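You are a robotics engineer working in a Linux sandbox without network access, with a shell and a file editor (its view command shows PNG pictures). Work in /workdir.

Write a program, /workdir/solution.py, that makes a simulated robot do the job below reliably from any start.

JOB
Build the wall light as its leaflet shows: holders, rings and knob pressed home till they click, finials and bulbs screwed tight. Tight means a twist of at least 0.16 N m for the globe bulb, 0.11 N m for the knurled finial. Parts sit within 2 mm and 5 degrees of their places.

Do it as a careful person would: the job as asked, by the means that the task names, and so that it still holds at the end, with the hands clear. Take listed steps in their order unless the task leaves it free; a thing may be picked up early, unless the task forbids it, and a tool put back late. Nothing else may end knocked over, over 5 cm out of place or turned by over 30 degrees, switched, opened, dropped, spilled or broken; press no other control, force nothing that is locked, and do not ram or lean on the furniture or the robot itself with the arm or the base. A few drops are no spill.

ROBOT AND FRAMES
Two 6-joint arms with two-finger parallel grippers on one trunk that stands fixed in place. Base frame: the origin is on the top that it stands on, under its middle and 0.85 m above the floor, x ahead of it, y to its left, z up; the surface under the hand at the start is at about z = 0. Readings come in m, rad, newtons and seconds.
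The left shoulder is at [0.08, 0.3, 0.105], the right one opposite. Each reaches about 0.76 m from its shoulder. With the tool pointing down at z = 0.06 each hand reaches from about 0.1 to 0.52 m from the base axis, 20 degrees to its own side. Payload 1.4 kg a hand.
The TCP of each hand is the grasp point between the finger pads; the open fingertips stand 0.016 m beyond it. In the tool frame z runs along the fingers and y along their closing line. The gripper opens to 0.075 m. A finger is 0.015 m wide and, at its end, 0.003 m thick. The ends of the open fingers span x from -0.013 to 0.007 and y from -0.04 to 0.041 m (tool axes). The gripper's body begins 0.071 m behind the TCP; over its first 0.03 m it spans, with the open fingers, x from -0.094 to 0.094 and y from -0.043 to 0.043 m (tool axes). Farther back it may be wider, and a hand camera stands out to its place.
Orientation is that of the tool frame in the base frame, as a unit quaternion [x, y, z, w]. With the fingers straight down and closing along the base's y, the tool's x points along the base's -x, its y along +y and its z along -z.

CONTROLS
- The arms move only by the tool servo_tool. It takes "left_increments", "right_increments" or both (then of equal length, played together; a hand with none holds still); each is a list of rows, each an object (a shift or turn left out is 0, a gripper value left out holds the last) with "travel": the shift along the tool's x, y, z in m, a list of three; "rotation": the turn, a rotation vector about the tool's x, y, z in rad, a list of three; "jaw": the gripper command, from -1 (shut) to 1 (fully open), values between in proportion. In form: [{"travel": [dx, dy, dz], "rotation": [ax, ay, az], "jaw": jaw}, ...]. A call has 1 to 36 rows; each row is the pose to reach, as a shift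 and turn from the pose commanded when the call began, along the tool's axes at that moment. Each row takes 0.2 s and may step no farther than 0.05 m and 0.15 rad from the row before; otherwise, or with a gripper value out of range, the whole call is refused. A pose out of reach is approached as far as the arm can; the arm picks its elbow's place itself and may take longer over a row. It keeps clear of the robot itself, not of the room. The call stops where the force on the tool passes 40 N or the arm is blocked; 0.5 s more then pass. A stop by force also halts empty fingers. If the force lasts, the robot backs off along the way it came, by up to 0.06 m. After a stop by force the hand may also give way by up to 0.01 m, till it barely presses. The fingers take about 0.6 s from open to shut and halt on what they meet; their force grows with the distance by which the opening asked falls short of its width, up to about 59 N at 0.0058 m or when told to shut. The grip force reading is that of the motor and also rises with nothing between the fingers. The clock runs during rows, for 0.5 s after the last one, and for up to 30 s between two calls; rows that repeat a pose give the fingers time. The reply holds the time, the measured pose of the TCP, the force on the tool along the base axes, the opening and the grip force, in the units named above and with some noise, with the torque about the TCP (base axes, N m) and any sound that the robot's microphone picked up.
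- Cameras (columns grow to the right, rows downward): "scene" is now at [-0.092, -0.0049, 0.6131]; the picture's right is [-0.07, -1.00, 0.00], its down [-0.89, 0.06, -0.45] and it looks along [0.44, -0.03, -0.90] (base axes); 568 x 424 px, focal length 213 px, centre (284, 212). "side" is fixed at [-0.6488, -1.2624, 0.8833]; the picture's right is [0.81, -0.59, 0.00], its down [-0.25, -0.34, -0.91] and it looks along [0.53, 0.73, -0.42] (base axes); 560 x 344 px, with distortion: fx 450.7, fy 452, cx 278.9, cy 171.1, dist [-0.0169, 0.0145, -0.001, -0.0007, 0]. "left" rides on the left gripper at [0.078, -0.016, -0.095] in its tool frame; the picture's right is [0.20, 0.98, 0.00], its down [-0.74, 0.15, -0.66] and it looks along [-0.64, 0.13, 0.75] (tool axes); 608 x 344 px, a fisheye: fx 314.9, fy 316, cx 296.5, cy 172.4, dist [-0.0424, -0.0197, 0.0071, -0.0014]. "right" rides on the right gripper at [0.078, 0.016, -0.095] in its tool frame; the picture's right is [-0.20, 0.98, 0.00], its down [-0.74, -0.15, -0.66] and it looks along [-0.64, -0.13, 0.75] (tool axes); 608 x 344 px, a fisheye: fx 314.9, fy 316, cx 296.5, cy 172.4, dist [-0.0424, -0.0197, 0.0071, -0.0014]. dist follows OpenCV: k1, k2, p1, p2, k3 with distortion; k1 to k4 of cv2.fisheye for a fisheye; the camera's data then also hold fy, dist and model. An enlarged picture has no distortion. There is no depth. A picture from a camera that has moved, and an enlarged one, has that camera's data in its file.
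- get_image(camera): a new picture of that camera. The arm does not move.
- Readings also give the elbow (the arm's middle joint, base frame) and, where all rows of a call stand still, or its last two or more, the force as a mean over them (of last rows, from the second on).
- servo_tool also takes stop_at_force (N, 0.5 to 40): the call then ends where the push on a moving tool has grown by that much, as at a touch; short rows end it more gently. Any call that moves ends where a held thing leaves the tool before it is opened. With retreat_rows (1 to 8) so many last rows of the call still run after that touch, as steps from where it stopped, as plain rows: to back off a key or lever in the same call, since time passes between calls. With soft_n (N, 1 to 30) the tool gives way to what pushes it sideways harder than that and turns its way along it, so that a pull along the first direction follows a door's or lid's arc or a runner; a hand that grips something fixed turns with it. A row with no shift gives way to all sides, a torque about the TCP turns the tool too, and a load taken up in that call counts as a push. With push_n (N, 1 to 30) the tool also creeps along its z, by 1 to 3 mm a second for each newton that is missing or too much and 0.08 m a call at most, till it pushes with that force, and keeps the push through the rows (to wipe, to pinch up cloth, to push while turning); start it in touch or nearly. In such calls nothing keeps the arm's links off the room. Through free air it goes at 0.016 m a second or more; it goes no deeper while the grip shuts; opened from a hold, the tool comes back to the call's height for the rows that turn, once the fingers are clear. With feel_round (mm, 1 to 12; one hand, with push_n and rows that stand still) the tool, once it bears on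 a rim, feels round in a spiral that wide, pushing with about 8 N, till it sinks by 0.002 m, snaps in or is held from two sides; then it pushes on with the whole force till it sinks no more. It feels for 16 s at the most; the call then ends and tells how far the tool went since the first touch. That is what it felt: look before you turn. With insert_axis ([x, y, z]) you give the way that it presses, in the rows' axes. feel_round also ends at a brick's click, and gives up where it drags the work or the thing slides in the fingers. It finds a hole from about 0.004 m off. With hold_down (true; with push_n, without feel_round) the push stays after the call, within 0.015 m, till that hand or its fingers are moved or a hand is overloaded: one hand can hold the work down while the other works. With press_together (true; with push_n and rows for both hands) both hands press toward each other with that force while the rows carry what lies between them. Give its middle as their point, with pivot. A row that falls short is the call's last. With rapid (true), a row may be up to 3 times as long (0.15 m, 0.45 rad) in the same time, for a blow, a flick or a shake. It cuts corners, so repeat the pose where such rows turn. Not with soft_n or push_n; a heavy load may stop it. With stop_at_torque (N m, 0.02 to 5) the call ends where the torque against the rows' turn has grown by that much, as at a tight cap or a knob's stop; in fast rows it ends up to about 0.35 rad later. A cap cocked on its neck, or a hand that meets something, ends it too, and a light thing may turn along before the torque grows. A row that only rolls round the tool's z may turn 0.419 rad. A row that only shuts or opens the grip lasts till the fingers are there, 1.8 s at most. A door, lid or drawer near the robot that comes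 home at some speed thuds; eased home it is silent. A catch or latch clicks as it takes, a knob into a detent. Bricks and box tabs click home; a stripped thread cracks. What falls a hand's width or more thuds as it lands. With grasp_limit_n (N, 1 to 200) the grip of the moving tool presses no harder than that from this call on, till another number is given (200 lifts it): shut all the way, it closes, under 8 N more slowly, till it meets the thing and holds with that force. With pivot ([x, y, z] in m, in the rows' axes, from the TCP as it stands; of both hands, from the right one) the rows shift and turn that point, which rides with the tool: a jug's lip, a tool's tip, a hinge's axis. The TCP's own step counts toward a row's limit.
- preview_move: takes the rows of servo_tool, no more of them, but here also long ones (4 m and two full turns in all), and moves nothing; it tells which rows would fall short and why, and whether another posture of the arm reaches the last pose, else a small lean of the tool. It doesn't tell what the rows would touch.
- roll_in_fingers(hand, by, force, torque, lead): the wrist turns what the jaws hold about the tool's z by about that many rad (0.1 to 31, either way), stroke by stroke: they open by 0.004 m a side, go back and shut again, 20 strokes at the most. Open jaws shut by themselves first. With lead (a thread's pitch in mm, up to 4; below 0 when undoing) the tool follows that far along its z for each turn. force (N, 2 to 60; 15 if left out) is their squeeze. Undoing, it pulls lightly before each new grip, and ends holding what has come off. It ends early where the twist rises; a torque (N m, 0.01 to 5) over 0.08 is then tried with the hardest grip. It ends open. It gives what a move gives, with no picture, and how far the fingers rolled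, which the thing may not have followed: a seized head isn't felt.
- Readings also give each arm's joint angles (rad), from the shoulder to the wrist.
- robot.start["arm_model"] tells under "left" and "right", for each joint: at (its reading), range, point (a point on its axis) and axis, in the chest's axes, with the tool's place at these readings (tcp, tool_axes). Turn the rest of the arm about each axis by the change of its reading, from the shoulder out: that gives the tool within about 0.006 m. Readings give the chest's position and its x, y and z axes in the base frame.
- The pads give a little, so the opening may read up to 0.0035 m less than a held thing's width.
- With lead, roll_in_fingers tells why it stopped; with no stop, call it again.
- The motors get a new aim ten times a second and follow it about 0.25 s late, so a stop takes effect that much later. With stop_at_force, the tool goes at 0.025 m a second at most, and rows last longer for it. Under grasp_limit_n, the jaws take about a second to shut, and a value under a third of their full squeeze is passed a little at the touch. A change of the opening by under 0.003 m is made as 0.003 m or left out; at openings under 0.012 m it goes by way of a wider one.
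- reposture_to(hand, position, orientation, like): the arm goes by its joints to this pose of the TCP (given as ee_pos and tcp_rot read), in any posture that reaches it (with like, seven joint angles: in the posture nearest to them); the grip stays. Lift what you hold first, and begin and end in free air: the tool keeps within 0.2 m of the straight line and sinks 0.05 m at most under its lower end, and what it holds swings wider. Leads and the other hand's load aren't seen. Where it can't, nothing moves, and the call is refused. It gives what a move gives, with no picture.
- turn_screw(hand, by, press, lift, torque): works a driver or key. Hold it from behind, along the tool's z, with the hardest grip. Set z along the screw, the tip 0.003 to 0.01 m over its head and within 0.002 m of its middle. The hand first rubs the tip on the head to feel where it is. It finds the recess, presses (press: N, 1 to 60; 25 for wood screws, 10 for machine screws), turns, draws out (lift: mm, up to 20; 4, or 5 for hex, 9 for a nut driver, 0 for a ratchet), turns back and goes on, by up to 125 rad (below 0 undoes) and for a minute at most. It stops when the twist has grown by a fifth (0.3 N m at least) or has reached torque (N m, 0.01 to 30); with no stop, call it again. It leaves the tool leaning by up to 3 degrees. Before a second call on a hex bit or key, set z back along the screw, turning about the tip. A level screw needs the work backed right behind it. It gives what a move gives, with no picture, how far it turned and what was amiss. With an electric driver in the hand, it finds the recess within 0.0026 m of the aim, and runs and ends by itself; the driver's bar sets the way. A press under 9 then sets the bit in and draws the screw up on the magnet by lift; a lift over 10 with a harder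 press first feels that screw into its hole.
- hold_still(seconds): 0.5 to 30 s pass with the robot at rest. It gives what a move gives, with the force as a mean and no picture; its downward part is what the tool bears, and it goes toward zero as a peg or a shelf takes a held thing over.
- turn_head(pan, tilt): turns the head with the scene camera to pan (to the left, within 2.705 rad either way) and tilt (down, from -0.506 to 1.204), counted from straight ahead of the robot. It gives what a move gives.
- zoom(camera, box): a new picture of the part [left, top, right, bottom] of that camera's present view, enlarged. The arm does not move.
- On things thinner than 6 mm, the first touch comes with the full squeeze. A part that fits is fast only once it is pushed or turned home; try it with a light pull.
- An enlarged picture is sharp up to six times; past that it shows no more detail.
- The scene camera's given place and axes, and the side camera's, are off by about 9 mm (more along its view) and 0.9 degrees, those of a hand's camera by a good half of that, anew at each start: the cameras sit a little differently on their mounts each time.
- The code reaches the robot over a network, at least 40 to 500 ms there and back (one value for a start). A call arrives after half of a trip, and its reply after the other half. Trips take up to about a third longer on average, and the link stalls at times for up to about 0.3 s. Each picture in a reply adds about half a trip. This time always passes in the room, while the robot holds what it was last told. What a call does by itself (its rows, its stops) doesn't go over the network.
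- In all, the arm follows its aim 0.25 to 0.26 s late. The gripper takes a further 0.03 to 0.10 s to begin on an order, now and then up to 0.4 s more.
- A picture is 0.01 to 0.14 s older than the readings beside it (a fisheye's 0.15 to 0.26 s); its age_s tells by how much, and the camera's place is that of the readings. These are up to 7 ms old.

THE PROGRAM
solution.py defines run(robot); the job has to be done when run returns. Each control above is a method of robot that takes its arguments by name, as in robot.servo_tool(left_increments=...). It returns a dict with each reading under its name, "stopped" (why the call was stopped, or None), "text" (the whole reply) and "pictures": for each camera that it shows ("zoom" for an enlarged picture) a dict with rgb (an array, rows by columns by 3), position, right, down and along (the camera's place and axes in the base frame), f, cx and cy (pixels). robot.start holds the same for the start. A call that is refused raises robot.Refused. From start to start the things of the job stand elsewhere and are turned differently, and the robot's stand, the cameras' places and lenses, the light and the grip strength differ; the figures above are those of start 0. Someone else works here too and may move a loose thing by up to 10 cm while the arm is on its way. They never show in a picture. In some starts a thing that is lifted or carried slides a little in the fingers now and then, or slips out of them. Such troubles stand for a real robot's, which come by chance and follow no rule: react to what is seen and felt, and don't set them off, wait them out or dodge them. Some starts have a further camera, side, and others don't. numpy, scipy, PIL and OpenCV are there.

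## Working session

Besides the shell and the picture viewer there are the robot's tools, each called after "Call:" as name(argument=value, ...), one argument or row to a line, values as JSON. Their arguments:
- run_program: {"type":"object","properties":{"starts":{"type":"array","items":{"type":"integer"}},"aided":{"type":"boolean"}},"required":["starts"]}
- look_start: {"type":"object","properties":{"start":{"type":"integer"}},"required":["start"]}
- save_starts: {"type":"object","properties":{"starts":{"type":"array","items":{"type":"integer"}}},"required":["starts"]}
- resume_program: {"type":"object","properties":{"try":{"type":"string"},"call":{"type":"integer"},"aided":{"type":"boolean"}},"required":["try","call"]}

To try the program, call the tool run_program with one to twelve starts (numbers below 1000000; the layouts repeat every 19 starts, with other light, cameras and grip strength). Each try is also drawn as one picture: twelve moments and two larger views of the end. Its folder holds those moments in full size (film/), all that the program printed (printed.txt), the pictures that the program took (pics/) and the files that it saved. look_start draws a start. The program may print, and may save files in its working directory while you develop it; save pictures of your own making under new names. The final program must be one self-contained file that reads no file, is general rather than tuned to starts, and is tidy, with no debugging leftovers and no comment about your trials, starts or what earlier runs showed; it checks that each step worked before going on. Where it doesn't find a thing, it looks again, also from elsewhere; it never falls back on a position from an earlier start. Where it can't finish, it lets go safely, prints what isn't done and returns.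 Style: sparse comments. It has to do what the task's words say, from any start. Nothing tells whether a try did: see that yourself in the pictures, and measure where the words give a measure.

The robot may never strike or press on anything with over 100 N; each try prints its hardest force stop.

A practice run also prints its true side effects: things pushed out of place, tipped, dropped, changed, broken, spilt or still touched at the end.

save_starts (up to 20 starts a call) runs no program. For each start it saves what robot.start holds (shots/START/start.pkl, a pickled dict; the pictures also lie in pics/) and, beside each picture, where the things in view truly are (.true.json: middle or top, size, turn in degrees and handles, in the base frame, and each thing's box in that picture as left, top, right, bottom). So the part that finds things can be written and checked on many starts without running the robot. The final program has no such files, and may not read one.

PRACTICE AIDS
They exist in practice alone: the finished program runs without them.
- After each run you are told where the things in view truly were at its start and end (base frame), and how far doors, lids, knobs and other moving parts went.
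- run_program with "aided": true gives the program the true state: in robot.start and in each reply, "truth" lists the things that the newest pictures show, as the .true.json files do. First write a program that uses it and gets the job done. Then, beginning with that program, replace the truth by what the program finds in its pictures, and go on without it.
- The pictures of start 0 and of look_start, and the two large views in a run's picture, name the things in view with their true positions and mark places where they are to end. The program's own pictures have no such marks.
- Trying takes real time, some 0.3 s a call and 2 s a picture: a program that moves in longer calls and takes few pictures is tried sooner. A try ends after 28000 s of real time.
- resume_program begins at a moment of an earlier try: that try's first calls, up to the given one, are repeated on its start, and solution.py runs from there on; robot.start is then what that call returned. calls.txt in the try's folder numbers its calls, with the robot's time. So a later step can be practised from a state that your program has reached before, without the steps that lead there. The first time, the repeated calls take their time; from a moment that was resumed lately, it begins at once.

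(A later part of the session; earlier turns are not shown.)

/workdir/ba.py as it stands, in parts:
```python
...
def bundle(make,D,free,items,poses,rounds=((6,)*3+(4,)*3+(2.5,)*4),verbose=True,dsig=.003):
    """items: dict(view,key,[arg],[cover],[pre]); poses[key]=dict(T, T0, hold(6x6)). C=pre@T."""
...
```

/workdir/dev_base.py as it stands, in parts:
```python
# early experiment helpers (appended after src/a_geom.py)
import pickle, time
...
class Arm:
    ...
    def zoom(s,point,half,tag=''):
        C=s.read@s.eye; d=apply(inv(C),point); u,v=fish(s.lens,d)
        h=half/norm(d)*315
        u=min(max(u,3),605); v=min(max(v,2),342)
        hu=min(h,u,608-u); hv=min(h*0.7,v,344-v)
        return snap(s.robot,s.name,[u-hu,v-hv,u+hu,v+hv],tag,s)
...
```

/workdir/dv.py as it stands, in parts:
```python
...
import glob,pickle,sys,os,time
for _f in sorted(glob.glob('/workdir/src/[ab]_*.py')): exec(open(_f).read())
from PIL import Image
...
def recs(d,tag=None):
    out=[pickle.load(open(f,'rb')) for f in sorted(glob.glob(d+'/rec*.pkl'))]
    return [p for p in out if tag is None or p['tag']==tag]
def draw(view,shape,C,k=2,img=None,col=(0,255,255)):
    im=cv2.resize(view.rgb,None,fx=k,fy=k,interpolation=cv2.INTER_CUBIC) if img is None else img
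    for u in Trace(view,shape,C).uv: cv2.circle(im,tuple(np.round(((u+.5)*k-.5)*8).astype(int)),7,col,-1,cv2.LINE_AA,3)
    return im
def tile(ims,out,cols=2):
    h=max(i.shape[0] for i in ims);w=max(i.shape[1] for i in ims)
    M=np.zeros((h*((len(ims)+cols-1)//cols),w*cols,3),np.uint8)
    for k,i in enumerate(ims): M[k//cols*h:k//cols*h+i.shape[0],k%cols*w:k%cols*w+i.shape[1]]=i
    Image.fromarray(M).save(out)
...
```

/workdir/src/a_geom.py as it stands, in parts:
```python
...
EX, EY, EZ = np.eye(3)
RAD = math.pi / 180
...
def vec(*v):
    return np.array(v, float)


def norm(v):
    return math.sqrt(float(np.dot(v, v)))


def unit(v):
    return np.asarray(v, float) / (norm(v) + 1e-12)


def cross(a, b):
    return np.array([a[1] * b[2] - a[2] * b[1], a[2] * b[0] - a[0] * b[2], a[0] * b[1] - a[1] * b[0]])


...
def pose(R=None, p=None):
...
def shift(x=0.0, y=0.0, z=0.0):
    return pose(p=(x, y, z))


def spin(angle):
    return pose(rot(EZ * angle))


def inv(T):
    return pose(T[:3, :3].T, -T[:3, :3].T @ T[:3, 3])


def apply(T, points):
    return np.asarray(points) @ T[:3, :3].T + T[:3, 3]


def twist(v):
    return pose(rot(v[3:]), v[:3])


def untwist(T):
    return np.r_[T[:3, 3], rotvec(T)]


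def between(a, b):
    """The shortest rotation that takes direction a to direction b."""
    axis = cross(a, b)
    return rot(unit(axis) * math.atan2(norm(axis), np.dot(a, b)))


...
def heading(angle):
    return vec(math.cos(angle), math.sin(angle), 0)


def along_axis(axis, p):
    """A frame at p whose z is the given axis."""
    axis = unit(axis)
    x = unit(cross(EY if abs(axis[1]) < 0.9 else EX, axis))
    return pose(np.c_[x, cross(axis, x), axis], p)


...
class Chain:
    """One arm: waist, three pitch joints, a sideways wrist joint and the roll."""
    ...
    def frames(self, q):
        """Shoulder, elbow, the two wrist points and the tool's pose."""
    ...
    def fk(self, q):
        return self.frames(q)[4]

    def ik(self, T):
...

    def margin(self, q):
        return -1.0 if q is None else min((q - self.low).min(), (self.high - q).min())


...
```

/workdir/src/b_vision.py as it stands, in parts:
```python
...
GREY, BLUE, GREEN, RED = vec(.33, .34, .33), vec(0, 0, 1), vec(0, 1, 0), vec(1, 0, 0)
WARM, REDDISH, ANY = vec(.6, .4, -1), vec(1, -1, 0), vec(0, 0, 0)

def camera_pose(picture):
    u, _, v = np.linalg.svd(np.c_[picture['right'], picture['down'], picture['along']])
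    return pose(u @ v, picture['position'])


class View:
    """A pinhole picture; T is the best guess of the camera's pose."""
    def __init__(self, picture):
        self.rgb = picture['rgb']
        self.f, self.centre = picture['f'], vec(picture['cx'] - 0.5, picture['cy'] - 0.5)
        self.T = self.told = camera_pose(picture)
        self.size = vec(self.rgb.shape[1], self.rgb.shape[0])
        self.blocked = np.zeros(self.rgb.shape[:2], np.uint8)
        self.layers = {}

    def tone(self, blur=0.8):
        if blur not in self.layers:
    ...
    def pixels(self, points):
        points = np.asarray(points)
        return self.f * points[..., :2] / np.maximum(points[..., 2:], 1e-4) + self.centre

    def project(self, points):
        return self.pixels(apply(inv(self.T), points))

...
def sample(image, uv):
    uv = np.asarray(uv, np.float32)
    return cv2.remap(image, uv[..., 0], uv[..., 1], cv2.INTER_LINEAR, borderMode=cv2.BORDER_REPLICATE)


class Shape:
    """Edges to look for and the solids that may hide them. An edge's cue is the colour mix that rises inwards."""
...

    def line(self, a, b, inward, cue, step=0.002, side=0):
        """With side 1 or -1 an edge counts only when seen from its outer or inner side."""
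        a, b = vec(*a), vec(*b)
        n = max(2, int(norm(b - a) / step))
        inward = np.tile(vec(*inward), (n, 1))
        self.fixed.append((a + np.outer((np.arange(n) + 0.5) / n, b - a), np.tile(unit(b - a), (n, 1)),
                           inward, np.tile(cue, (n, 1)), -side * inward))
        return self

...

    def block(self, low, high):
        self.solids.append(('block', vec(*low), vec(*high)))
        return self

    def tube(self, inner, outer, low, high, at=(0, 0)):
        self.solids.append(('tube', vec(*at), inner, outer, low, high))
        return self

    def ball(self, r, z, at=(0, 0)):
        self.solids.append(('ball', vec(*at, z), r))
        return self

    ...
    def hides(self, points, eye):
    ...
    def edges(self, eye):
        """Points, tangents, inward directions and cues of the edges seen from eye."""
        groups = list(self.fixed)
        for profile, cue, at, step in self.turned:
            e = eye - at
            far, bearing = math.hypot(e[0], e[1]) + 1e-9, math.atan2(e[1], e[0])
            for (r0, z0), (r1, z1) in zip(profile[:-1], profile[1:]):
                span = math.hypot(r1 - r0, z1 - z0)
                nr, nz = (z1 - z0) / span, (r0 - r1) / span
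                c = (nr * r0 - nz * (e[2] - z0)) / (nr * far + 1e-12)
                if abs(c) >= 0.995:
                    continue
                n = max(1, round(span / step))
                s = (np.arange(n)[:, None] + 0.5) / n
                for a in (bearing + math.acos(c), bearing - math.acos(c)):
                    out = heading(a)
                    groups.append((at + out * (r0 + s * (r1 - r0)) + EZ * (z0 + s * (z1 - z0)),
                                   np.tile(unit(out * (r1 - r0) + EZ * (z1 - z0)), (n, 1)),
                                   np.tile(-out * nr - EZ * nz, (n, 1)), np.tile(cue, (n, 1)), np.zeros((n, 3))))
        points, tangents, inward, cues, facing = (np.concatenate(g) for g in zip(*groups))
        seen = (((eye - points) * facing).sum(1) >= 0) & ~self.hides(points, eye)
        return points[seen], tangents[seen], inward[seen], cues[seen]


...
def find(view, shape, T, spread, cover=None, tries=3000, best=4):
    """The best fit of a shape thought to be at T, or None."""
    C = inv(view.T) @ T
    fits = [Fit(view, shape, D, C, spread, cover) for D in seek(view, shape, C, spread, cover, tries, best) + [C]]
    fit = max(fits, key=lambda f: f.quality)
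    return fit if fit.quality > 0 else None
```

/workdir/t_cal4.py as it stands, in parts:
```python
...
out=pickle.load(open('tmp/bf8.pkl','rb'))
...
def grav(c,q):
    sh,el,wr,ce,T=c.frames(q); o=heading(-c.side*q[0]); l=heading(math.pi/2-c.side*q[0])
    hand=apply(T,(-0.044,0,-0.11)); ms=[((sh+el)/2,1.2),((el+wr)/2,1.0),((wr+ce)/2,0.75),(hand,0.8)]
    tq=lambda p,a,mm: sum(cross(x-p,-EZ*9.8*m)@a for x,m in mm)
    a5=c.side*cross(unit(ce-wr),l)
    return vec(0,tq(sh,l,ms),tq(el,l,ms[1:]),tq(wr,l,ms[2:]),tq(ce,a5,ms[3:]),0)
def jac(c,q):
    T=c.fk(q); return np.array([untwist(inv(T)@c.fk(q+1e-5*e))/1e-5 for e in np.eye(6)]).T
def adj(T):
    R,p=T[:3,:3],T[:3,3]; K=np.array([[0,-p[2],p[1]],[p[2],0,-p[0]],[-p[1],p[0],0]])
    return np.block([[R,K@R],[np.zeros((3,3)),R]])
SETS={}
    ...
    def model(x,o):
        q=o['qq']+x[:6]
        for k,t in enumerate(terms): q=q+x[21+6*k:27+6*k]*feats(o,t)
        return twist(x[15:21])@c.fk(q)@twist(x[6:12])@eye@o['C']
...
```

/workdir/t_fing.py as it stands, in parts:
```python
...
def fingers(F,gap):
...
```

```bash
cd /workdir && cat > t_lag.py <<'EOF'
exec(open('t_cal4.py').read().split("if __name__")[0])
for key,(c,eye,O) in SETS.items():
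    if len(O)<30: continue
    h=key[1]; tau=[];L=[];E=[]
    for o in O:
        q=c.ik(o['read']); T=c.fk(q); J=jac(c,q); R=T[:3,:3]
        W=np.r_[R.T@o['r'][h+'_ft_force'],R.T@o['r'][h+'_ft_torque']]
        tau.append(J.T@W); L.append(c.ik(o['cmd'])-q); E.append(np.r_[q-o['q'],q-o['qq']])
    tau=np.array(tau);L=np.array(L); s=''
    for j in range(6):
        k=np.polyfit(L[:,j],tau[:,j],1); s+=' | %.0f %.2f r%.2f'%(-k[0],k[1],(tau[:,j]-np.polyval(k,L[:,j])).std())
    print(key[0][-3:],s); print('     ',np.round(np.std(E,0)*1e3,1))
EOF
OMP_NUM_THREADS=1 timeout 570 python3 t_lag.py; python3 - <<'EOF'
import pickle
s=pickle.load(open('/workdir/shots/0/start.pkl','rb')); print(s['arm_model']['left']['range']); print([k for k in s]); print({k:v for k,v in s['pictures']['left'].items() if k!='rgb'})
EOF
```

```text
rt0  | 34 0.08 r0.49 | -37 0.10 r0.41 | 120 0.17 r0.75 | -29 0.18 r0.82 | -4 -0.02 r0.19 | 5 -0.02 r0.17
      [0.8 1.1 1.1 1.4 1.3 1.5 1.  1.3 1.9 2.  1.4 2.1]
t15  | 54 -0.16 r0.38 | -12 0.11 r0.44 | 104 0.29 r0.59 | -29 0.18 r0.62 | -6 0.03 r0.17 | 3 -0.04 r0.13
      [0.8 1.3 1.4 1.4 0.9 1.2 1.  1.4 1.7 1.6 0.9 1.4]
t17  | 23 -0.09 r0.39 | -27 0.04 r0.29 | 70 -0.13 r0.79 | -32 -0.01 r0.60 | -6 -0.00 r0.16 | 1 0.03 r0.11
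      [0.7 1.  1.2 1.1 1.4 1.  1.1 1.4 1.6 1.6 1.5 1.3]
rt2  | 17 -0.04 r0.28 | -3 0.03 r0.33 | 48 0.04 r0.77 | -0 0.09 r0.58 | -10 0.01 r0.14 | 3 -0.01 r0.10
      [0.9 1.1 1.3 1.3 1.  1.3 1.1 1.3 1.3 1.2 1.2 1.8]
rt5  | 30 -0.01 r0.34 | -7 0.17 r0.37 | 81 0.18 r0.65 | -32 0.10 r0.56 | -1 0.05 r0.18 | 6 0.01 r0.11
      [0.6 0.9 1.1 1.3 0.9 1.2 1.1 1.1 1.  1.5 1.1 1.3]
[[-2.58309, 3.01942], [-1.53589, 2.05949], [0.0, 0.0], [0.03491, 3.05433], [-1.53589, 1.53589], [0.03491, 3.10669], [-2.05949, 2.05949]]
['stopped', 'text', 'time_s', 'left_ee_pos', 'left_tcp_rot', 'left_ft_force', 'left_ft_torque', 'left_opening', 'left_grip_force', 'left_joint angles', 'left_elbow', 'right_ee_pos', 'right_tcp_rot', 'right_ft_force', 'right_ft_torque', 'right_opening', 'right_grip_force', 'right_joint angles', 'right_elbow', 'chest position', 'chest axes', 'head pan, tilt', 'pictures', 'arm_model']
{'position': array([0.3202, 0.2792, 0.2097]), 'right': array([-0.1995,  0.9799, -0.0096]), 'down': array([0.7475, 0.1585, 0.645 ]), 'along': array([ 0.6336,  0.1215, -0.7641]), 'f': 314.9, 'cx': 296.5, 'cy': 172.4, 'fy': 316.0, 'dist': array([-0.0424, -0.0197,  0.0071, -0.0014]), 'model': 'fisheye', 'age_s': 0.217}
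```

```bash
cd /workdir && python3 - <<'EOF'
s=open('src/a_geom.py').read()
s=s.replace('''    def margin(self, q):''','''    def axes(self, q):
        """A point on each joint's axis, the axes, and the tool's pose."""
        shoulder, elbow, wrist, centre, T = self.frames(q)
        lateral = heading(math.pi / 2 - self.side * q[0])
        axes = [-self.side * EZ, lateral, lateral, lateral, self.side * cross(centre - wrist, lateral) / self.WRIST,
                -self.side * T[:3, 2]]
        return np.array([self.base, shoulder, elbow, wrist, centre, centre]), np.array(axes), T

    def jacobian(self, q):
        """Shift of the TCP and turn of the tool, in the base's axes, for each joint."""
        points, axes, T = self.axes(q)
        return np.c_[np.cross(axes, T[:3, 3] - points), axes].T

    def weight(self, q):
        """Roughly the torque of gravity on each joint."""
        points, axes, T = self.axes(q)
        centres = np.r_[(points[1:4] + points[2:5]) / 2, [apply(T, (-0.044, 0, -0.11))]]
        loads = vec(1.2, 1.0, 0.75, 0.8) * 9.8
        moments = [loads[j:] @ (centres[j:] - points[j + 1]) for j in range(4)]
        return vec(0, *(m[0] * a[1] - m[1] * a[0] for m, a in zip(moments, axes[1:])), 0)

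    def margin(self, q):''')
s=s.replace('''def between(a, b):''','''def adjoint(T):
    """Takes a twist in the frame T to the frame that T is given in."""
    R = T[:3, :3]
    return np.block([[R, np.cross(T[:3, 3], R.T).T], [np.zeros((3, 3)), R]])


def between(a, b):''')
open('src/a_geom.py','w').write(s)
EOF
cat > t_k2.py <<'EOF'
exec(open('t_cal4.py').read().split("if __name__")[0])
for h in('left','right'):
    c=SETS['runs/008_start0',h][0]; q=vec(.3,.5,1.2,.8,1.1,.5); T=c.fk(q); R=T[:3,:3]
    print(abs(np.kron(np.eye(2),R)@jac(c,q)-c.jacobian(q)).max(),grav(c,q),c.weight(q),abs(adj(T)-adjoint(T)).max())
import timeit; print(timeit.timeit(lambda:c.weight(q),number=1000),timeit.timeit(lambda:c.ik(T),number=1000),timeit.timeit(lambda:c.fk(q),number=1000))
EOF
python3 t_k2.py
```

```text
2.2621447870324607e-06 [0.     9.6889 5.7817 0.7454 0.1604 0.    ] [0.     9.6889 5.7817 0.7454 0.1604 0.    ] 5.551115123125783e-17
2.2621449143750416e-06 [0.     9.6889 5.7817 0.7454 0.1604 0.    ] [0.     9.6889 5.7817 0.7454 0.1604 0.    ] 1.3877787807814457e-17
0.061213603999931365 0.01206090900086565 0.03413014400211978
```

```bash
cd /workdir && cat > src/d_arm.py <<'EOF'


# -------------------------------------------------------------------- arms

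class Trouble(Exception):
    pass


def fisheye_pixel(lens, d):
    r = math.hypot(d[0], d[1]) + 1e-9
    a = math.atan2(r, d[2])
    a *= 1 + sum(k * a ** (2 * i + 2) for i, k in enumerate(lens['dist']))
    return vec(lens['f'] * a * d[0] / r + lens['cx'], lens['fy'] * a * d[1] / r + lens['cy'])


class Arm:
    """Moves one arm in true coordinates; its reading errors are learnt with its own camera."""
    PLAY = vec(2.6, 0.7, 0.5, 0.7, 0.8, 1.2) * 1e-3
    DRAG = vec(4, 6, 7.5, 5, 7, 6) * 1e-3
    STIFF = vec(80, 80, 80, 40, 10, 10)
    # joint offsets, sag per N m, the mount's twist and the camera's twist
    USUAL = np.r_[np.zeros(6), 0, 6e-4, 1.5e-3, 4.5e-3, 0.011, 0, 0, 0, -0.004, 0, -0.014, 0, np.zeros(6)]
    DOUBT = np.r_[0.012, 0.012, 0.016, 0.05, 0.035, 0.04, 1e-6, 4e-4, 1.5e-3, 2e-3, 3e-3, 1e-6,
                  0.015, 0.011, 0.005, 0.007, 0.009, 0.01, 0.004, 0.004, 0.006, 0.006, 0.006, 0.004]

    def __init__(self, robot, name):
        self.robot, self.name = robot, name
        self.chain = Chain(robot.start['arm_model'][name], vec(*robot.start['chest position']))
        self.lens = robot.start['pictures'][name]
        self.q, self.slack, self.held, self.gap, self.limit = None, np.zeros(6), None, 0.075, None
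        self.note(robot.start)
        self.command = self.chain.fk(self.q)
        self.plain_eye = inv(self.command) @ camera_pose(self.lens)
        self.sights, self.cov = [], np.diag(self.DOUBT ** 2)
        self.adopt(self.USUAL.copy())

    def adopt(self, x):
        self.x = x
        self.mount = pose(p=self.chain.base) @ twist(x[12:18]) @ pose(p=-self.chain.base)
        self.unmount, self.eye = inv(self.mount), twist(x[18:]) @ self.plain_eye

    def note(self, reply):
        get = lambda key: reply[f'{self.name}_{key}']
        q = self.chain.ik(pose(Rotation.from_quat(get('tcp_rot')).as_matrix(), get('ee_pos')))
        self.moved_to(vec(*get('joint angles'))[self.chain.used] if q is None else q)
        self.reply, self.opening = reply, get('opening')
        self.force, self.torque = vec(*get('ft_force')), vec(*get('ft_torque'))

    def moved_to(self, q):
        if self.q is not None:
            self.slack = np.clip(self.slack + (q - self.q) / (self.PLAY + 0.001), -1, 1)
        self.q = q

    def bent(self, q, slack=0.0):
        return q + self.x[:6] + self.x[6:12] * self.chain.weight(q) - self.PLAY * slack

    def pose_at(self, q, slack=0.0):
        return self.mount @ self.chain.fk(self.bent(q, slack))

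    @property
    def tool(self):
        return self.pose_at(self.q, self.slack)

    def solve(self, T, margin=0.03):
        """The joint readings at which the tool is truly at T, or None."""
        q = self.chain.ik(self.unmount @ T)
        if q is None or self.chain.margin(q - self.x[:6]) < margin - 0.02:
            return None
        q = q - self.x[:6]
        q = q - self.x[6:12] * self.chain.weight(q)
        return q if self.chain.margin(q) >= margin else None

    def sensitivity(self, q, slack=0.0):
        """The camera's pose and its twist, about the origin, for each number of the model."""
        points, axes, T = self.chain.axes(self.bent(q, slack))
        joints = adjoint(self.mount) @ np.c_[np.cross(points, axes), axes].T
        T = self.mount @ T
        return T @ self.eye, np.c_[joints, joints * self.chain.weight(q),
                                   adjoint(self.mount @ pose(p=self.chain.base)), adjoint(T)]

    def learn(self, fit, T=None):
        """Refits the model with one more sight of a thing at T, or of the fingers."""
        floor = vec(4, 4, 4, 30, 20, 15) * 1e-4 if T is not None else vec(4, 2, 5, 20, 20, 20) * 1e-4
        weight = np.linalg.inv(4 * np.linalg.inv(fit.info + np.eye(6)) + np.diag(floor ** 2))
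        self.sights.append((fit.view.q, fit.view.slack, fit.C, T, weight))
        for _ in range(3):
            H, b = np.diag(self.DOUBT ** -2.0), (self.USUAL - self.x) / self.DOUBT ** 2
            for q, slack, C, T, weight in self.sights:
                if T is None:
                    error, A = untwist(self.eye @ C), np.eye(6, 24, 18)
                else:
                    camera, A = self.sensitivity(q, slack)
                    error, A = untwist(inv(T) @ camera @ C), adjoint(inv(T)) @ A
                H, b = H + A.T @ weight @ A, b - A.T @ weight @ error
            self.cov = np.linalg.inv(H)
            self.adopt(self.x + self.cov @ b)

    def look(self, point, radius):
        """An enlarged picture of the ball round point, with the fingers masked."""
        d = apply(inv(self.tool @ self.eye), point)
        centre = np.clip(fisheye_pixel(self.lens, d), (12, 4), (596, 340))
        half = min(max(self.lens['f'] * math.atan(radius / norm(d)), 50), 210)
        size = np.minimum((half, 0.6 * half), np.minimum(centre, vec(608, 344) - centre))
        box = [int(round(v)) for v in np.r_[centre - size, centre + size]]
        view = View(self.robot.zoom(camera=self.name, box=box)['pictures']['zoom'])
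        q = self.chain.ik(view.told @ inv(self.plain_eye))
        if q is not None:
            self.moved_to(q)
        view.q, view.slack = self.q, self.slack
        view.T, A = self.sensitivity(self.q, self.slack)
        repeat = adjoint(self.tool) * vec(4, 4, 4, 15, 15, 15) * 1e-4
        view.cov = A @ self.cov @ A.T + repeat @ repeat.T
        for corners in finger_hulls(self.opening):
            uv = view.pixels(apply(inv(self.eye), corners))
            cv2.fillConvexPoly(view.blocked, cv2.convexHull(uv.clip(-4000, 4000).astype(np.int32)), 1)
        return view

    def play(self, poses, gap=None, **options):
        """Plays commanded poses, given as the arm reads them; tells why it stopped, if it did."""
        if gap is not None:
            self.gap = min(max(gap, 0.0), 0.075)
        for first in range(0, len(poses), 36):
            rows = []
            for T in poses[first:first + 36]:
                v = untwist(inv(self.command) @ T)
                rows.append({'travel': v[:3].tolist(), 'rotation': v[3:].tolist()})
                if gap is not None:
                    rows[-1]['jaw'] = self.gap / 0.0375 - 1
            reply = self.robot.servo_tool(**{self.name + '_increments': rows}, **options)
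            self.command = poses[first + len(rows) - 1]
            self.note(reply)
            if reply['stopped']:
                self.command = self.chain.fk(self.q)
                return reply['stopped']
        return None

    def follow(self, path, pace=0.035, rest=1, **options):
        """Runs through joint waypoints, easing in and out."""
        path = [self.chain.ik(self.command)] + list(path)
        fine = [a + (b - a) * s for a, b in zip(path, path[1:])
                for s in np.linspace(0, 1, 3 + int(abs(b - a).max() / 0.02))[1:]]
        poses = [self.command] + [self.chain.fk(q) for q in fine]
        steps = [max(norm(B[:3, 3] - A[:3, 3]) / pace, norm(rot_of(A, B)) / 0.13) for A, B in zip(poses, poses[1:])]
        done = np.r_[0, np.cumsum(steps)] + 1e-9 * np.arange(len(poses))
        count = math.ceil(done[-1] + min(1.2, done[-1]))
        widths = np.minimum(1, 0.4 * np.minimum(np.arange(count) + 1, np.arange(count, 0, -1)) + 0.1)
        widths = np.r_[widths[:count // 2], np.ones(max(0, math.ceil(done[-1] - widths.sum()))), widths[count // 2:]]
        joints = np.array([path[0]] + fine)
        marks = np.cumsum(widths) / widths.sum() * done[-1]
        rows = [self.chain.fk([np.interp(m, done, column) for column in joints.T]) for m in marks]
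        if len(fine) > 1 and abs(path[-1] - path[-2]).max() > 0.03:
            self.slack = np.where(abs(path[-1] - path[-2]) > 0.03, np.sign(path[-1] - path[-2]), self.slack)
        return self.play(rows + [rows[-1]] * rest, **options)
EOF
python3 - <<'EOF'
s=open('/workdir/src/a_geom.py').read()
s=s.replace('''def adjoint(T):''','''def rot_of(A, B):
    """The turn from A to B, in A's axes."""
    return cv2.Rodrigues(A[:3, :3].T @ B[:3, :3])[0].ravel()


def adjoint(T):''')
open('/workdir/src/a_geom.py','w').write(s)
s=open('/workdir/src/b_vision.py').read()
s=s.replace('''        self.layers = {}

    def tone''','''        self.layers, self.cov = {}, np.zeros((6, 6))

    def doubt(self, T, spread):
        """The twists by which a thing at T may seem off: its own spread and the camera's."""
        A = adjoint(inv(T))
        return np.linalg.cholesky(A @ self.cov @ A.T + spread @ spread.T + 1e-12 * np.eye(6))

    def tone''')
s=s.replace('''    C = inv(view.T) @ T
    fits = [Fit''','''    C, spread = inv(view.T) @ T, view.doubt(T, spread)
    fits = [Fit''')
open('/workdir/src/b_vision.py','w').write(s)
EOF
cat > t_dims.py <<'EOF'
exec(open('t_cal4.py').read().split("if __name__")[0])
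exec(open('ba.py').read())
CAL={}
for h in('left','right'):
    c,eye,O=SETS['runs/008_start0',h]; CAL[h]=(c,eye,solve(c,eye,O,['dir','g'],1,sig=.004)[0])
rs=recs('runs/007_start0'); prev={}
V={}
for i,p in enumerate(rs[:32]):
    c,eye,x=CAL[p['cam']]; v=View(p); q=c.ik(v.told@inv(eye)); d=np.clip((q-prev.get(p['cam'],q))/.02,-1,1); prev[p['cam']]=q
    v.T=twist(x[15:21])@c.fk(q+x[:6]+x[21:27]*d+x[27:33]*grav(c,q))@twist(x[6:12])@eye
    a=adjoint(v.T@shift(0,0,.15))*vec(1.5,1.5,1.5,3,3,3)*1e-3; v.cov=a@a.T
    V.setdefault(p['tag'],[]).append(v)
pickle.dump({k:[v.T for v in vs] for k,vs in V.items()},open('tmp/V7.pkl','wb'))
for tag,pt in(('rosette',(.236,.198,.017)),('holder_up',(.235,.318,.056)),('shade',(.238,-.224,.019)),('ring',(.312,-.231,.021)),('bulb_up',(.396,-.308,.055)),('plate',(.408,.29,.021))):
    print(tag,[np.round(v.project(pt)*.62*1624/1885).astype(int).tolist() for v in V[tag]])
EOF
OMP_NUM_THREADS=1 python3 t_dims.py
```

```text
rosette [[-190, 425], [-358, -280], [565, -439], [599, 350]]
holder_up [[113, 225], [148, 166], [219, 193], [181, 267]]
shade [[155, 197], [148, 168], [177, 170], [174, 195]]
ring [[158, 212], [136, 167], [170, 151], [191, 187]]
bulb_up [[172, 213], [137, 180], [188, 165]]
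plate [[138, 176], [167, 153], [190, 178], [171, 207]]
```

```bash
cd /workdir && python3 - <<'EOF'
s=open('src/b_vision.py').read()
a=s.index("    def line(self, a, b"); b=s.index("    def block(self, low")
s=s[:a]+'''    def edge(self, points, tangents, inward, cue, front=0.0, back=0.0):
        """It is seen where the normal front faces the eye or the normal back does, but not both."""
        self.fixed.append((points, *(np.broadcast_to(v, points.shape) for v in (tangents, inward, cue, front, back))))
        return self

    def line(self, a, b, inward, cue, step=0.002, front=0.0, back=0.0):
        a, b = vec(*a), vec(*b)
        n = max(2, int(norm(b - a) / step))
        return self.edge(a + np.outer((np.arange(n) + 0.5) / n, b - a), unit(b - a), inward, cue, front, back)

    def oblong(self, half_x, half_y, z, cue, y=0.0, trim=0.002, between=None):
        """With between, it is a silhouette: the crease of two faces whose normals rise by these angles."""
        for out, along, a, b, step in ((EY, EX, half_y, half_x, 0.003), (EX, EY, half_x, half_y, 0.0015)):
            for s in (-1, 1):
                middle, half = vec(0, y, z) + s * a * out, (b - trim) * along
                faces = [s * out * math.cos(e) + EZ * math.sin(e) for e in between or ()]
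                self.line(middle - half, middle + half, -unit(sum(faces)) if faces else -s * out, cue, step, *faces)
        return self

    def circle(self, r, z, cue, at=(0, 0), n=48, side=0, face=0, faces=None):
        """With side it counts only on the near (1) or far half, with face only when seen from above (1) or below."""
        a = np.linspace(0, 2 * math.pi, n, endpoint=False)
        out = np.c_[np.cos(a), np.sin(a), 0 * a]
        normals = [nr * out + nz * EZ for nr, nz in faces or [(side, face)]]
        return self.edge(vec(*at, z) + r * out, np.c_[-out[:, 1], out[:, 0], 0 * a], -sum(normals) if faces else -out,
                         cue, *normals)

    def outline(self, profile, cue, at=(0, 0), step=0.0014):
        """The silhouette of a round body with the given (radius, height) profile, from the bottom up."""
        profile = np.array(profile, float)
        normals = [unit((dz, -dr)) for dr, dz in np.diff(profile, axis=0)]
        for (r, z), a, b in zip(profile[1:-1], normals, normals[1:]):
            if a[0] * b[1] - a[1] * b[0] > 0:
                self.circle(r, z, cue, at, max(12, int(2 * math.pi * r / step)), faces=(a, b))
        self.turned.append((profile, cue, vec(*at, 0), step))
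        return self

'''+s[b:]
s=s.replace('''np.tile(cue, (n, 1)), np.zeros((n, 3))))
        points, tangents, inward, cues, facing = (np.concatenate(g) for g in zip(*groups))
        seen = (((eye - points) * facing).sum(1) >= 0) & ~self.hides(points, eye)
''','''np.tile(cue, (n, 1)), *np.zeros((2, n, 3))))
        points, tangents, inward, cues, front, back = (np.concatenate(g) for g in zip(*groups))
        seen = np.flatnonzero((((eye - points) * front).sum(1) >= 0) != (((eye - points) * back).sum(1) > 0))
        seen = seen[~self.hides(points[seen], eye)]
''')
s=s.replace("WARM, REDDISH, ANY = vec(.6, .4, -1), vec(1, -1, 0), vec(0, 0, 0)","WARM, ORANGE, ANY = vec(.6, .4, -1), vec(1, -.4, -.6), vec(0, 0, 0)")
open('src/b_vision.py','w').write(s)
EOF
cat > t_parts.py <<'EOF'
exec(open('ba.py').read())
O=lambda D:type('o',(),D)
def holder(D):
    g=O(D); return Shape().outline([(0,0),(g.r,0),(g.r,g.h),(0,g.h)],BLUE).circle(g.ri,g.h-g.dz,-BLUE,face=1,n=40).tube(0,g.r,0,g.h-g.dz)
def rosette(D):
    g=O(D); return Shape().outline([(0,0),(g.r,0),(g.r,g.z1),(g.r2,g.h),(0,g.h)],WARM).circle(g.r,g.z1,ORANGE,side=1,n=80).circle(g.ri,g.h,ANY,face=1,n=60).tube(g.ri,g.r,0,g.z1)
def shade(D):
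    g=O(D); return Shape().outline([(0,0),(g.r0,0),(g.r,g.h),(0,g.h)],ORANGE).circle(g.ri,0,-ORANGE,side=-1,n=60).circle(g.ri,g.t,-ORANGE,side=1,n=60)
def ring(D):
    g=O(D); return Shape().outline([(0,0),(g.r,0),(g.r,g.h),(0,g.h)],-GREY).circle(g.ri,g.h,ANY,face=1,n=60).circle(g.r,g.h,ANY,side=1,n=70).tube(g.ri,g.r,0,g.h)
def bulb(D):
    g=O(D); a=np.linspace(-1.0,math.pi/2,12)
    s=Shape().outline([(g.r1,g.z1),(g.r2,g.z2)],BLUE).outline(np.c_[g.R*np.cos(a),g.zc+g.R*np.sin(a)],BLUE).outline([(0,0),(g.r,0),(g.r,g.z1)],ANY)
    return s.ball(g.R-.0002,g.zc).tube(0,g.r,0,g.z2)
def finial(D):
    g=O(D); return Shape().outline([(0,0),(g.r0,0),(g.r0,g.z0),(g.r1,g.z0),(g.r1,g.z1),(g.r2,g.z1),(g.r2,g.z2),(g.r3,g.h),(0,g.h)],WARM,step=.0008).tube(0,g.r0,0,g.z0).tube(0,g.r1,0,g.h).tube(0,g.r2,g.z1,g.z2)
def plate(D):
    g=O(D); s=Shape().oblong(g.hx,g.hy,g.h,ANY).block((-g.hx,-g.hy,0),(g.hx,g.hy,g.h))
    for k in(-1,0,1): s.circle(g.r,g.h,ANY,(k*g.p,0),60)
    for k in(-1,1): s.circle(g.rs,g.h,ANY,(k*g.p/2,0),16)
    return s
def cup(D):
    g=O(D); return Shape().circle(g.r,g.h,GREY,side=1,n=60).circle(g.ri,g.h,-GREY,n=50).outline([(0,0),(g.r,0),(g.r,g.h)],-GREY).tube(g.ri,g.r,0,g.h)
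def lying(p,yaw,tilt,zc): return along_axis(heading(yaw*RAD)*math.sin(tilt*RAD)+EZ*math.cos(tilt*RAD),p)@shift(0,0,-zc)
if __name__=='__main__':
    rs=recs('runs/007_start0'); VT=pickle.load(open('tmp/V7.pkl','rb')); V={}
    for p in rs[:32]:
        v=View(p); v.T=VT[p['tag']][len(V.setdefault(p['tag'],[]))]; a=adjoint(v.T@shift(0,0,.15))*vec(1.5,1.5,1.5,3,3,3)*1e-3; v.cov=a@a.T; V[p['tag']].append(v)
    ims=[]
    for tag,mk,D,free,T in (
      ('holder_up',holder,dict(r=.0125,h=.051,ri=.0088,dz=.001),['r','h','ri'],shift(.235,.318,.005)),
      ('rosette',rosette,dict(r=.022,z1=.009,r2=.019,h=.012,ri=.0132),['r','z1','ri','h'],shift(.328,.198,.005)),
      ('shade',shade,dict(r0=.025,r=.029,h=.014,ri=.013,t=.002),['r','ri','h'],shift(.238,-.224,.005)),
      ('ring',ring,dict(r=.0167,h=.016,ri=.013),['r','ri','h'],shift(.312,-.231,.005)),
      ('bulb',bulb,dict(r=.008,z1=.017,r1=.0085,r2=.0125,z2=.0295,R=.024,zc=.05),['r','r1','r2','R','zc'],lying((.428,-.226,.024),-90,71,.037)),
      ('plate',plate,dict(hx=.12,hy=.028,h=.016,r=.0135,rs=.003,p=.08),['hy','r','rs','p'],shift(.408,.29,.005)@spin(-math.pi/2))):
        items=[];poses={}
        if tag=='bulb':
            T=max((lying((.428,-.226,.024),y,71,.037) for y in range(0,360,15)),key=lambda T:getattr(find(V[tag][0],mk(D),T,np.diag([.001]*3+[.1,.1,0]),tries=500),'quality',0))
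        for i,v in enumerate(V[tag]):
            f=find(v,mk(D),T,np.diag([.001]*3+[.1 if tag=='bulb' else .001]*2+[1e-4]))
            S=v.doubt(T,np.diag([1e-4]*3+[.1 if tag=='bulb' else .001]*2+[1e-4]))
            poses[i]=dict(T=f.C,T0=inv(v.T)@T,hold=np.linalg.inv(S@S.T)*(1 if tag=='bulb' else 4)); items.append(dict(view=v,key=i))
        print(tag,end=' '); D=bundle(mk,D,free,items,poses)
        print('    ',[np.round(untwist(inv(T)@v.T@poses[i]['T'])[:3]*1e3,1).tolist() for i,v in enumerate(V[tag])])
        ims.append(draw(items[1]['view'],mk(D),items[1]['C'],1))
    tile(ims,'tmp/a.png',3)
EOF
OMP_NUM_THREADS=1 python3 t_parts.py
```

```text
holder_up q 0.91 r=12.51(0.03) h=48.79(0.16) ri=8.74(0.03) dz=1.00
     [[-1.0, 0.4, -0.0], [-1.7, 0.2, -0.4], [-0.9, -0.2, -0.4], [-0.5, -0.2, 0.3]]
rosette q 0.94 r=21.81(0.04) z1=8.64(0.12) r2=19.00 h=11.78(0.11) ri=13.02(0.03)
     [[0.2, 0.1, -0.2], [-1.4, 1.2, -0.9], [-1.3, -0.2, -0.4], [0.2, -1.2, -0.1]]
shade q 0.76 r0=25.00 r=28.83(0.06) h=12.82(0.10) ri=13.15(0.03) t=2.00
     [[0.0, -0.3, 0.2], [-0.7, -0.8, -0.1], [-0.3, -2.0, -0.6], [0.6, -1.9, -0.6]]
ring q 0.57 r=16.77(0.04) h=15.57(0.16) ri=12.71(0.03)
     [[0.4, 0.1, -0.0], [-1.4, -0.3, -0.0], [-0.5, -1.4, -0.8], [1.0, -1.8, -0.7]]
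bulb q 0.79 r=7.94(0.07) z1=17.00 r1=7.80(0.15) r2=12.26(0.14) z2=29.50 R=23.97(0.09) zc=49.76(0.27)
     [[-0.0, 0.3, 0.3], [1.2, -0.6, 0.9], [1.6, -0.6, 1.9], [1.6, 0.8, 1.8]]
plate q 0.93 hx=120.00 hy=27.90(0.06) h=16.00 r=12.98(0.03) rs=3.20(0.04) p=79.38(0.16)
     [[-1.6, -0.4, -0.8], [-1.4, -1.8, -0.7], [-0.1, -1.0, -0.4], [0.2, 0.6, 0.0]]
```

View /workdir/tmp/a.png

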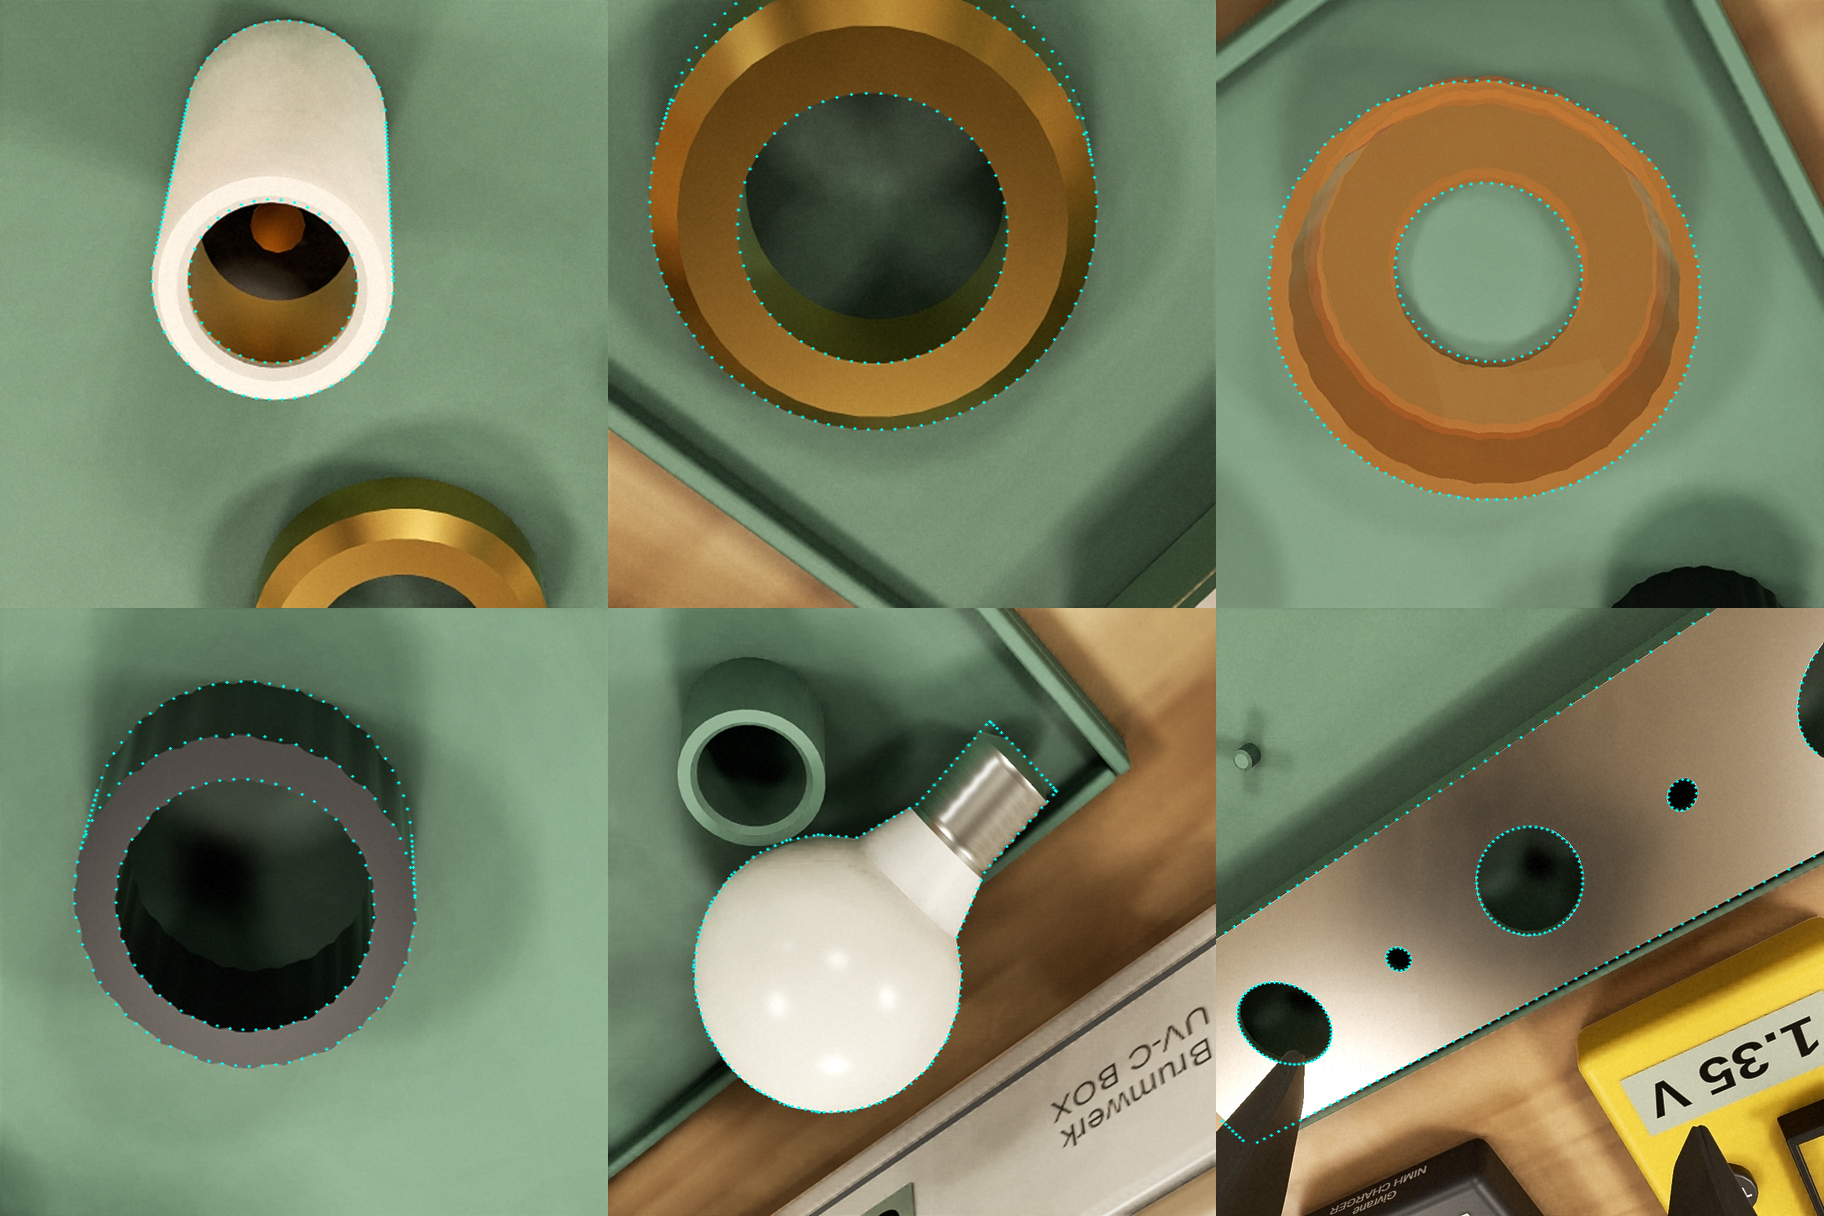

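```bash
cd /workdir
cat > src/c_parts.py <<'EOF'


# ------------------------------------------------------------------- parts

MM = 0.001
SEATS, STUDS, SHAFT = [(x, 0.013) for x in (-0.08, 0.0, 0.08)], [(x, 0.013) for x in (-0.04, 0.04)], (0.0, -0.033)
TRAY_FLOOR, SEAT_FLOOR, BOX_TOP, STUD_TOP = 0.005, 0.0185, 0.037, 0.053


def mm(*v):
    return np.array(v, float) * MM


def board_shape():
    s = Shape().block(mm(-135, -50, 2), mm(135, 50, 14)).block(mm(-133, -48, 0), mm(133, 48, 16))
    for e in (-75, -45, -15, 15, 45, 75):
        out, up = 0.002 * math.cos(e * RAD), 0.002 * math.sin(e * RAD)
        s.oblong(0.133 + out, 0.048 + out, (0.014 if e > 0 else 0.002) + up, -GREEN, trim=0.006,
                 between=((e - 15) * RAD, (e + 15) * RAD))
    s.oblong(0.116, 0.024, BOX_TOP, BLUE, 0.013).oblong(0.113, 0.021, BOX_TOP, -BLUE, 0.013)
    s.oblong(0.116, 0.024, 0.016, BLUE, 0.013)
    for y in (-9.5, 35.5):
        s.block(mm(-116, y - 1.5, 0), mm(116, y + 1.5, 37))
    for x in (-114.5, 114.5):
        s.block(mm(x - 1.5, -11, 0), mm(x + 1.5, 37, 37))
    for at in SEATS:
        s.circle(0.0161, 0.028, -GREY, at).circle(0.0131, 0.028, GREY, at).tube(0.0131, 0.0161, 0, 0.028, at)
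        s.circle(0.0078, SEAT_FLOOR, WARM, at, 32).circle(0.0051, SEAT_FLOOR, -WARM, at, 24)
    return s.circle(0.0136, 0.018, GREEN, SHAFT)


def finger_shape(gap):
    s = Shape()
    for k in (-1, 1):
        p = lambda x, y, z: (x * MM, k * (y * MM + gap / 2), z * MM)
        s.line(p(6, 2.94, 12.8), p(5.9, 7.63, -13.2), -k * EY, -GREY, 0.0011)
        s.line(p(5.9, 7.63, -13.2), p(5.9, 19.2, -40.8), -k * EY, -GREY, 0.0011)
        s.line(p(6, -0.28, 12.8), p(4.7, 2.16, -40.8), k * EY, -GREY, 0.0013, k * EY)
        s.line(p(5, -0.28, 13.8), p(-7.3, -0.41, 10.9), k * EY, -GREY, 0.0011, -k * EY)
        s.line(p(-7.3, -0.41, 10.9), p(-49.5, 2.42, -30.8), k * EY, -GREY, 0.002, -k * EY)
        s.line(p(6, 0.2, 13.8), p(6, 2.4, 13.8), -EZ, -GREY, 0.0003)
    return s


def finger_hulls(gap):
    """The corners of convex pieces that cover the fingers."""
    levels = [(15, -9, -1.2, 3.8), (-13, -33, -0.2, 8.6), (-60, -80, 1.5, 29)]
    return [np.array([(x * MM, k * (y * MM + gap / 2), z * MM) for z, back, inner, outer in levels[i:i + 2]
                      for x in (back, 6.5) for y in (inner, outer)]) for i in (0, 1) for k in (-1, 1)]
EOF
sed -i 's#src/\[ab\]_\*.py#src/[a-g]_*.py#' dv.py
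cat > t_col.py <<'EOF'
exec(open('dv.py').read())
import json
def truth(s):
    th={}
    for f in glob.glob(f'shots/{s}/pics/*.true.json'):
        for t in json.load(open(f))['things']: th[(t['name'],tuple(t['centre']))]=t
    return list(th.values())
def col(im,uv,r=2):
    u,v=np.round(uv).astype(int); return np.median(im[v-r:v+r+1,u-r:u+r+1].reshape(-1,3),0)
def feat(c): c=np.log(c+8.); return np.array([c[0]-c[1],c[1]-c[2],c[1]])
ims=[]
for s in range(19):
    p=pickle.load(open(f'shots/{s}/start.pkl','rb'))['pictures']['scene']; v=View(p); T=truth(s)
    b=[t for t in T if t['name']=='light backboard'][0]; y0=[t for t in T if t['name']=='cover plate'][0]['centre'][1]-.29
    g=np.array([(x,y,0) for x in np.arange(0.02,.18,.01) for y in np.arange(-.15,.15,.01)]); w=np.median(sample(v.rgb,v.project(g)[None])[0],0)
    g=np.array([(x,y0+y,0) for x in np.arange(0.22,.38,.01) for y in np.arange(-.3,-.2,.01)]); c=sample(v.rgb,v.project(g)[None])[0]; c=c[c[:,1]>c[:,0]]; t=np.median(c,0)
    print(s,'wood',w,np.round(feat(w),2),'tray',t,np.round(feat(t)-feat(w),2))
    uv=v.project((.28,y0,0)).astype(int); k=v.f/213
    ims.append(cv2.warpAffine(v.rgb,np.array([[1.3/k,0,230-uv[0]*1.3/k],[0,1.3/k,90-uv[1]*1.3/k]]),(460,200)))
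tile(ims,'tmp/a.png',4)
EOF
python3 t_col.py
```

```text
0 wood [208. 170. 112.] [0.19 0.39 5.18] tray [ 90. 114.  92.] [-0.41 -0.2  -0.38]
1 wood [227.  152.   88.5] [0.38 0.51 5.08] tray [114. 118.  84.] [-0.42 -0.19 -0.24]
2 wood [214. 177. 117.] [0.18 0.39 5.22] tray [ 87. 112.  89.] [-0.42 -0.18 -0.43]
3 wood [186. 152.  98.] [0.19 0.41 5.08] tray [77. 98. 77.] [-0.41 -0.19 -0.41]
4 wood [174.  140.5  92. ] [0.2 0.4 5. ] tray [76. 87. 65.] [-0.33 -0.13 -0.45]
5 wood [193. 155. 103.] [0.21 0.38 5.09] tray [ 85.  106.5  86.5] [-0.42 -0.19 -0.35]
6 wood [182. 145.  94.] [0.22 0.41 5.03] tray [ 81.  100.   78.5] [-0.41 -0.18 -0.35]
7 wood [205. 161. 106.] [0.23 0.39 5.13] tray [ 90.  110.   86.5] [-0.42 -0.17 -0.36]
8 wood [206. 163. 106.] [0.22 0.41 5.14] tray [ 98.5 118.5  93. ] [-0.4  -0.18 -0.3 ]
9 wood [196.5 159.5 104. ] [0.2  0.4  5.12] tray [106. 129. 100.] [-0.38 -0.16 -0.2 ]
10 wood [196. 161. 108.] [0.19 0.38 5.13] tray [ 88. 111.  89.] [-0.4  -0.17 -0.35]
11 wood [185. 144.  92.] [0.24 0.42 5.02] tray [ 87. 108.  86.] [-0.44 -0.21 -0.27]
12 wood [191. 155. 102.] [0.2  0.39 5.09] tray [ 85. 101.  81.] [-0.36 -0.19 -0.4 ]
13 wood [221. 181. 123.] [0.19 0.37 5.24] tray [112.  142.5 120. ] [-0.42 -0.2  -0.23]
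14 wood [194. 155.  99.] [0.21 0.42 5.09] tray [ 93.5 115.   89.5] [-0.41 -0.19 -0.28]
15 wood [197.  161.5 106. ] [0.19 0.4  5.13] tray [76. 98. 76.] [-0.42 -0.16 -0.47]
16 wood [210. 172. 115.] [0.19 0.38 5.19] tray [104.  128.  102.5] [-0.39 -0.17 -0.28]
17 wood [241. 192. 123.] [0.22 0.42 5.3 ] tray [ 91.  112.5  86.5] [-0.42 -0.18 -0.51]
18 wood [198. 159. 104.] [0.21 0.4  5.12] tray [ 95. 118.  93.] [-0.41 -0.18 -0.28]
```

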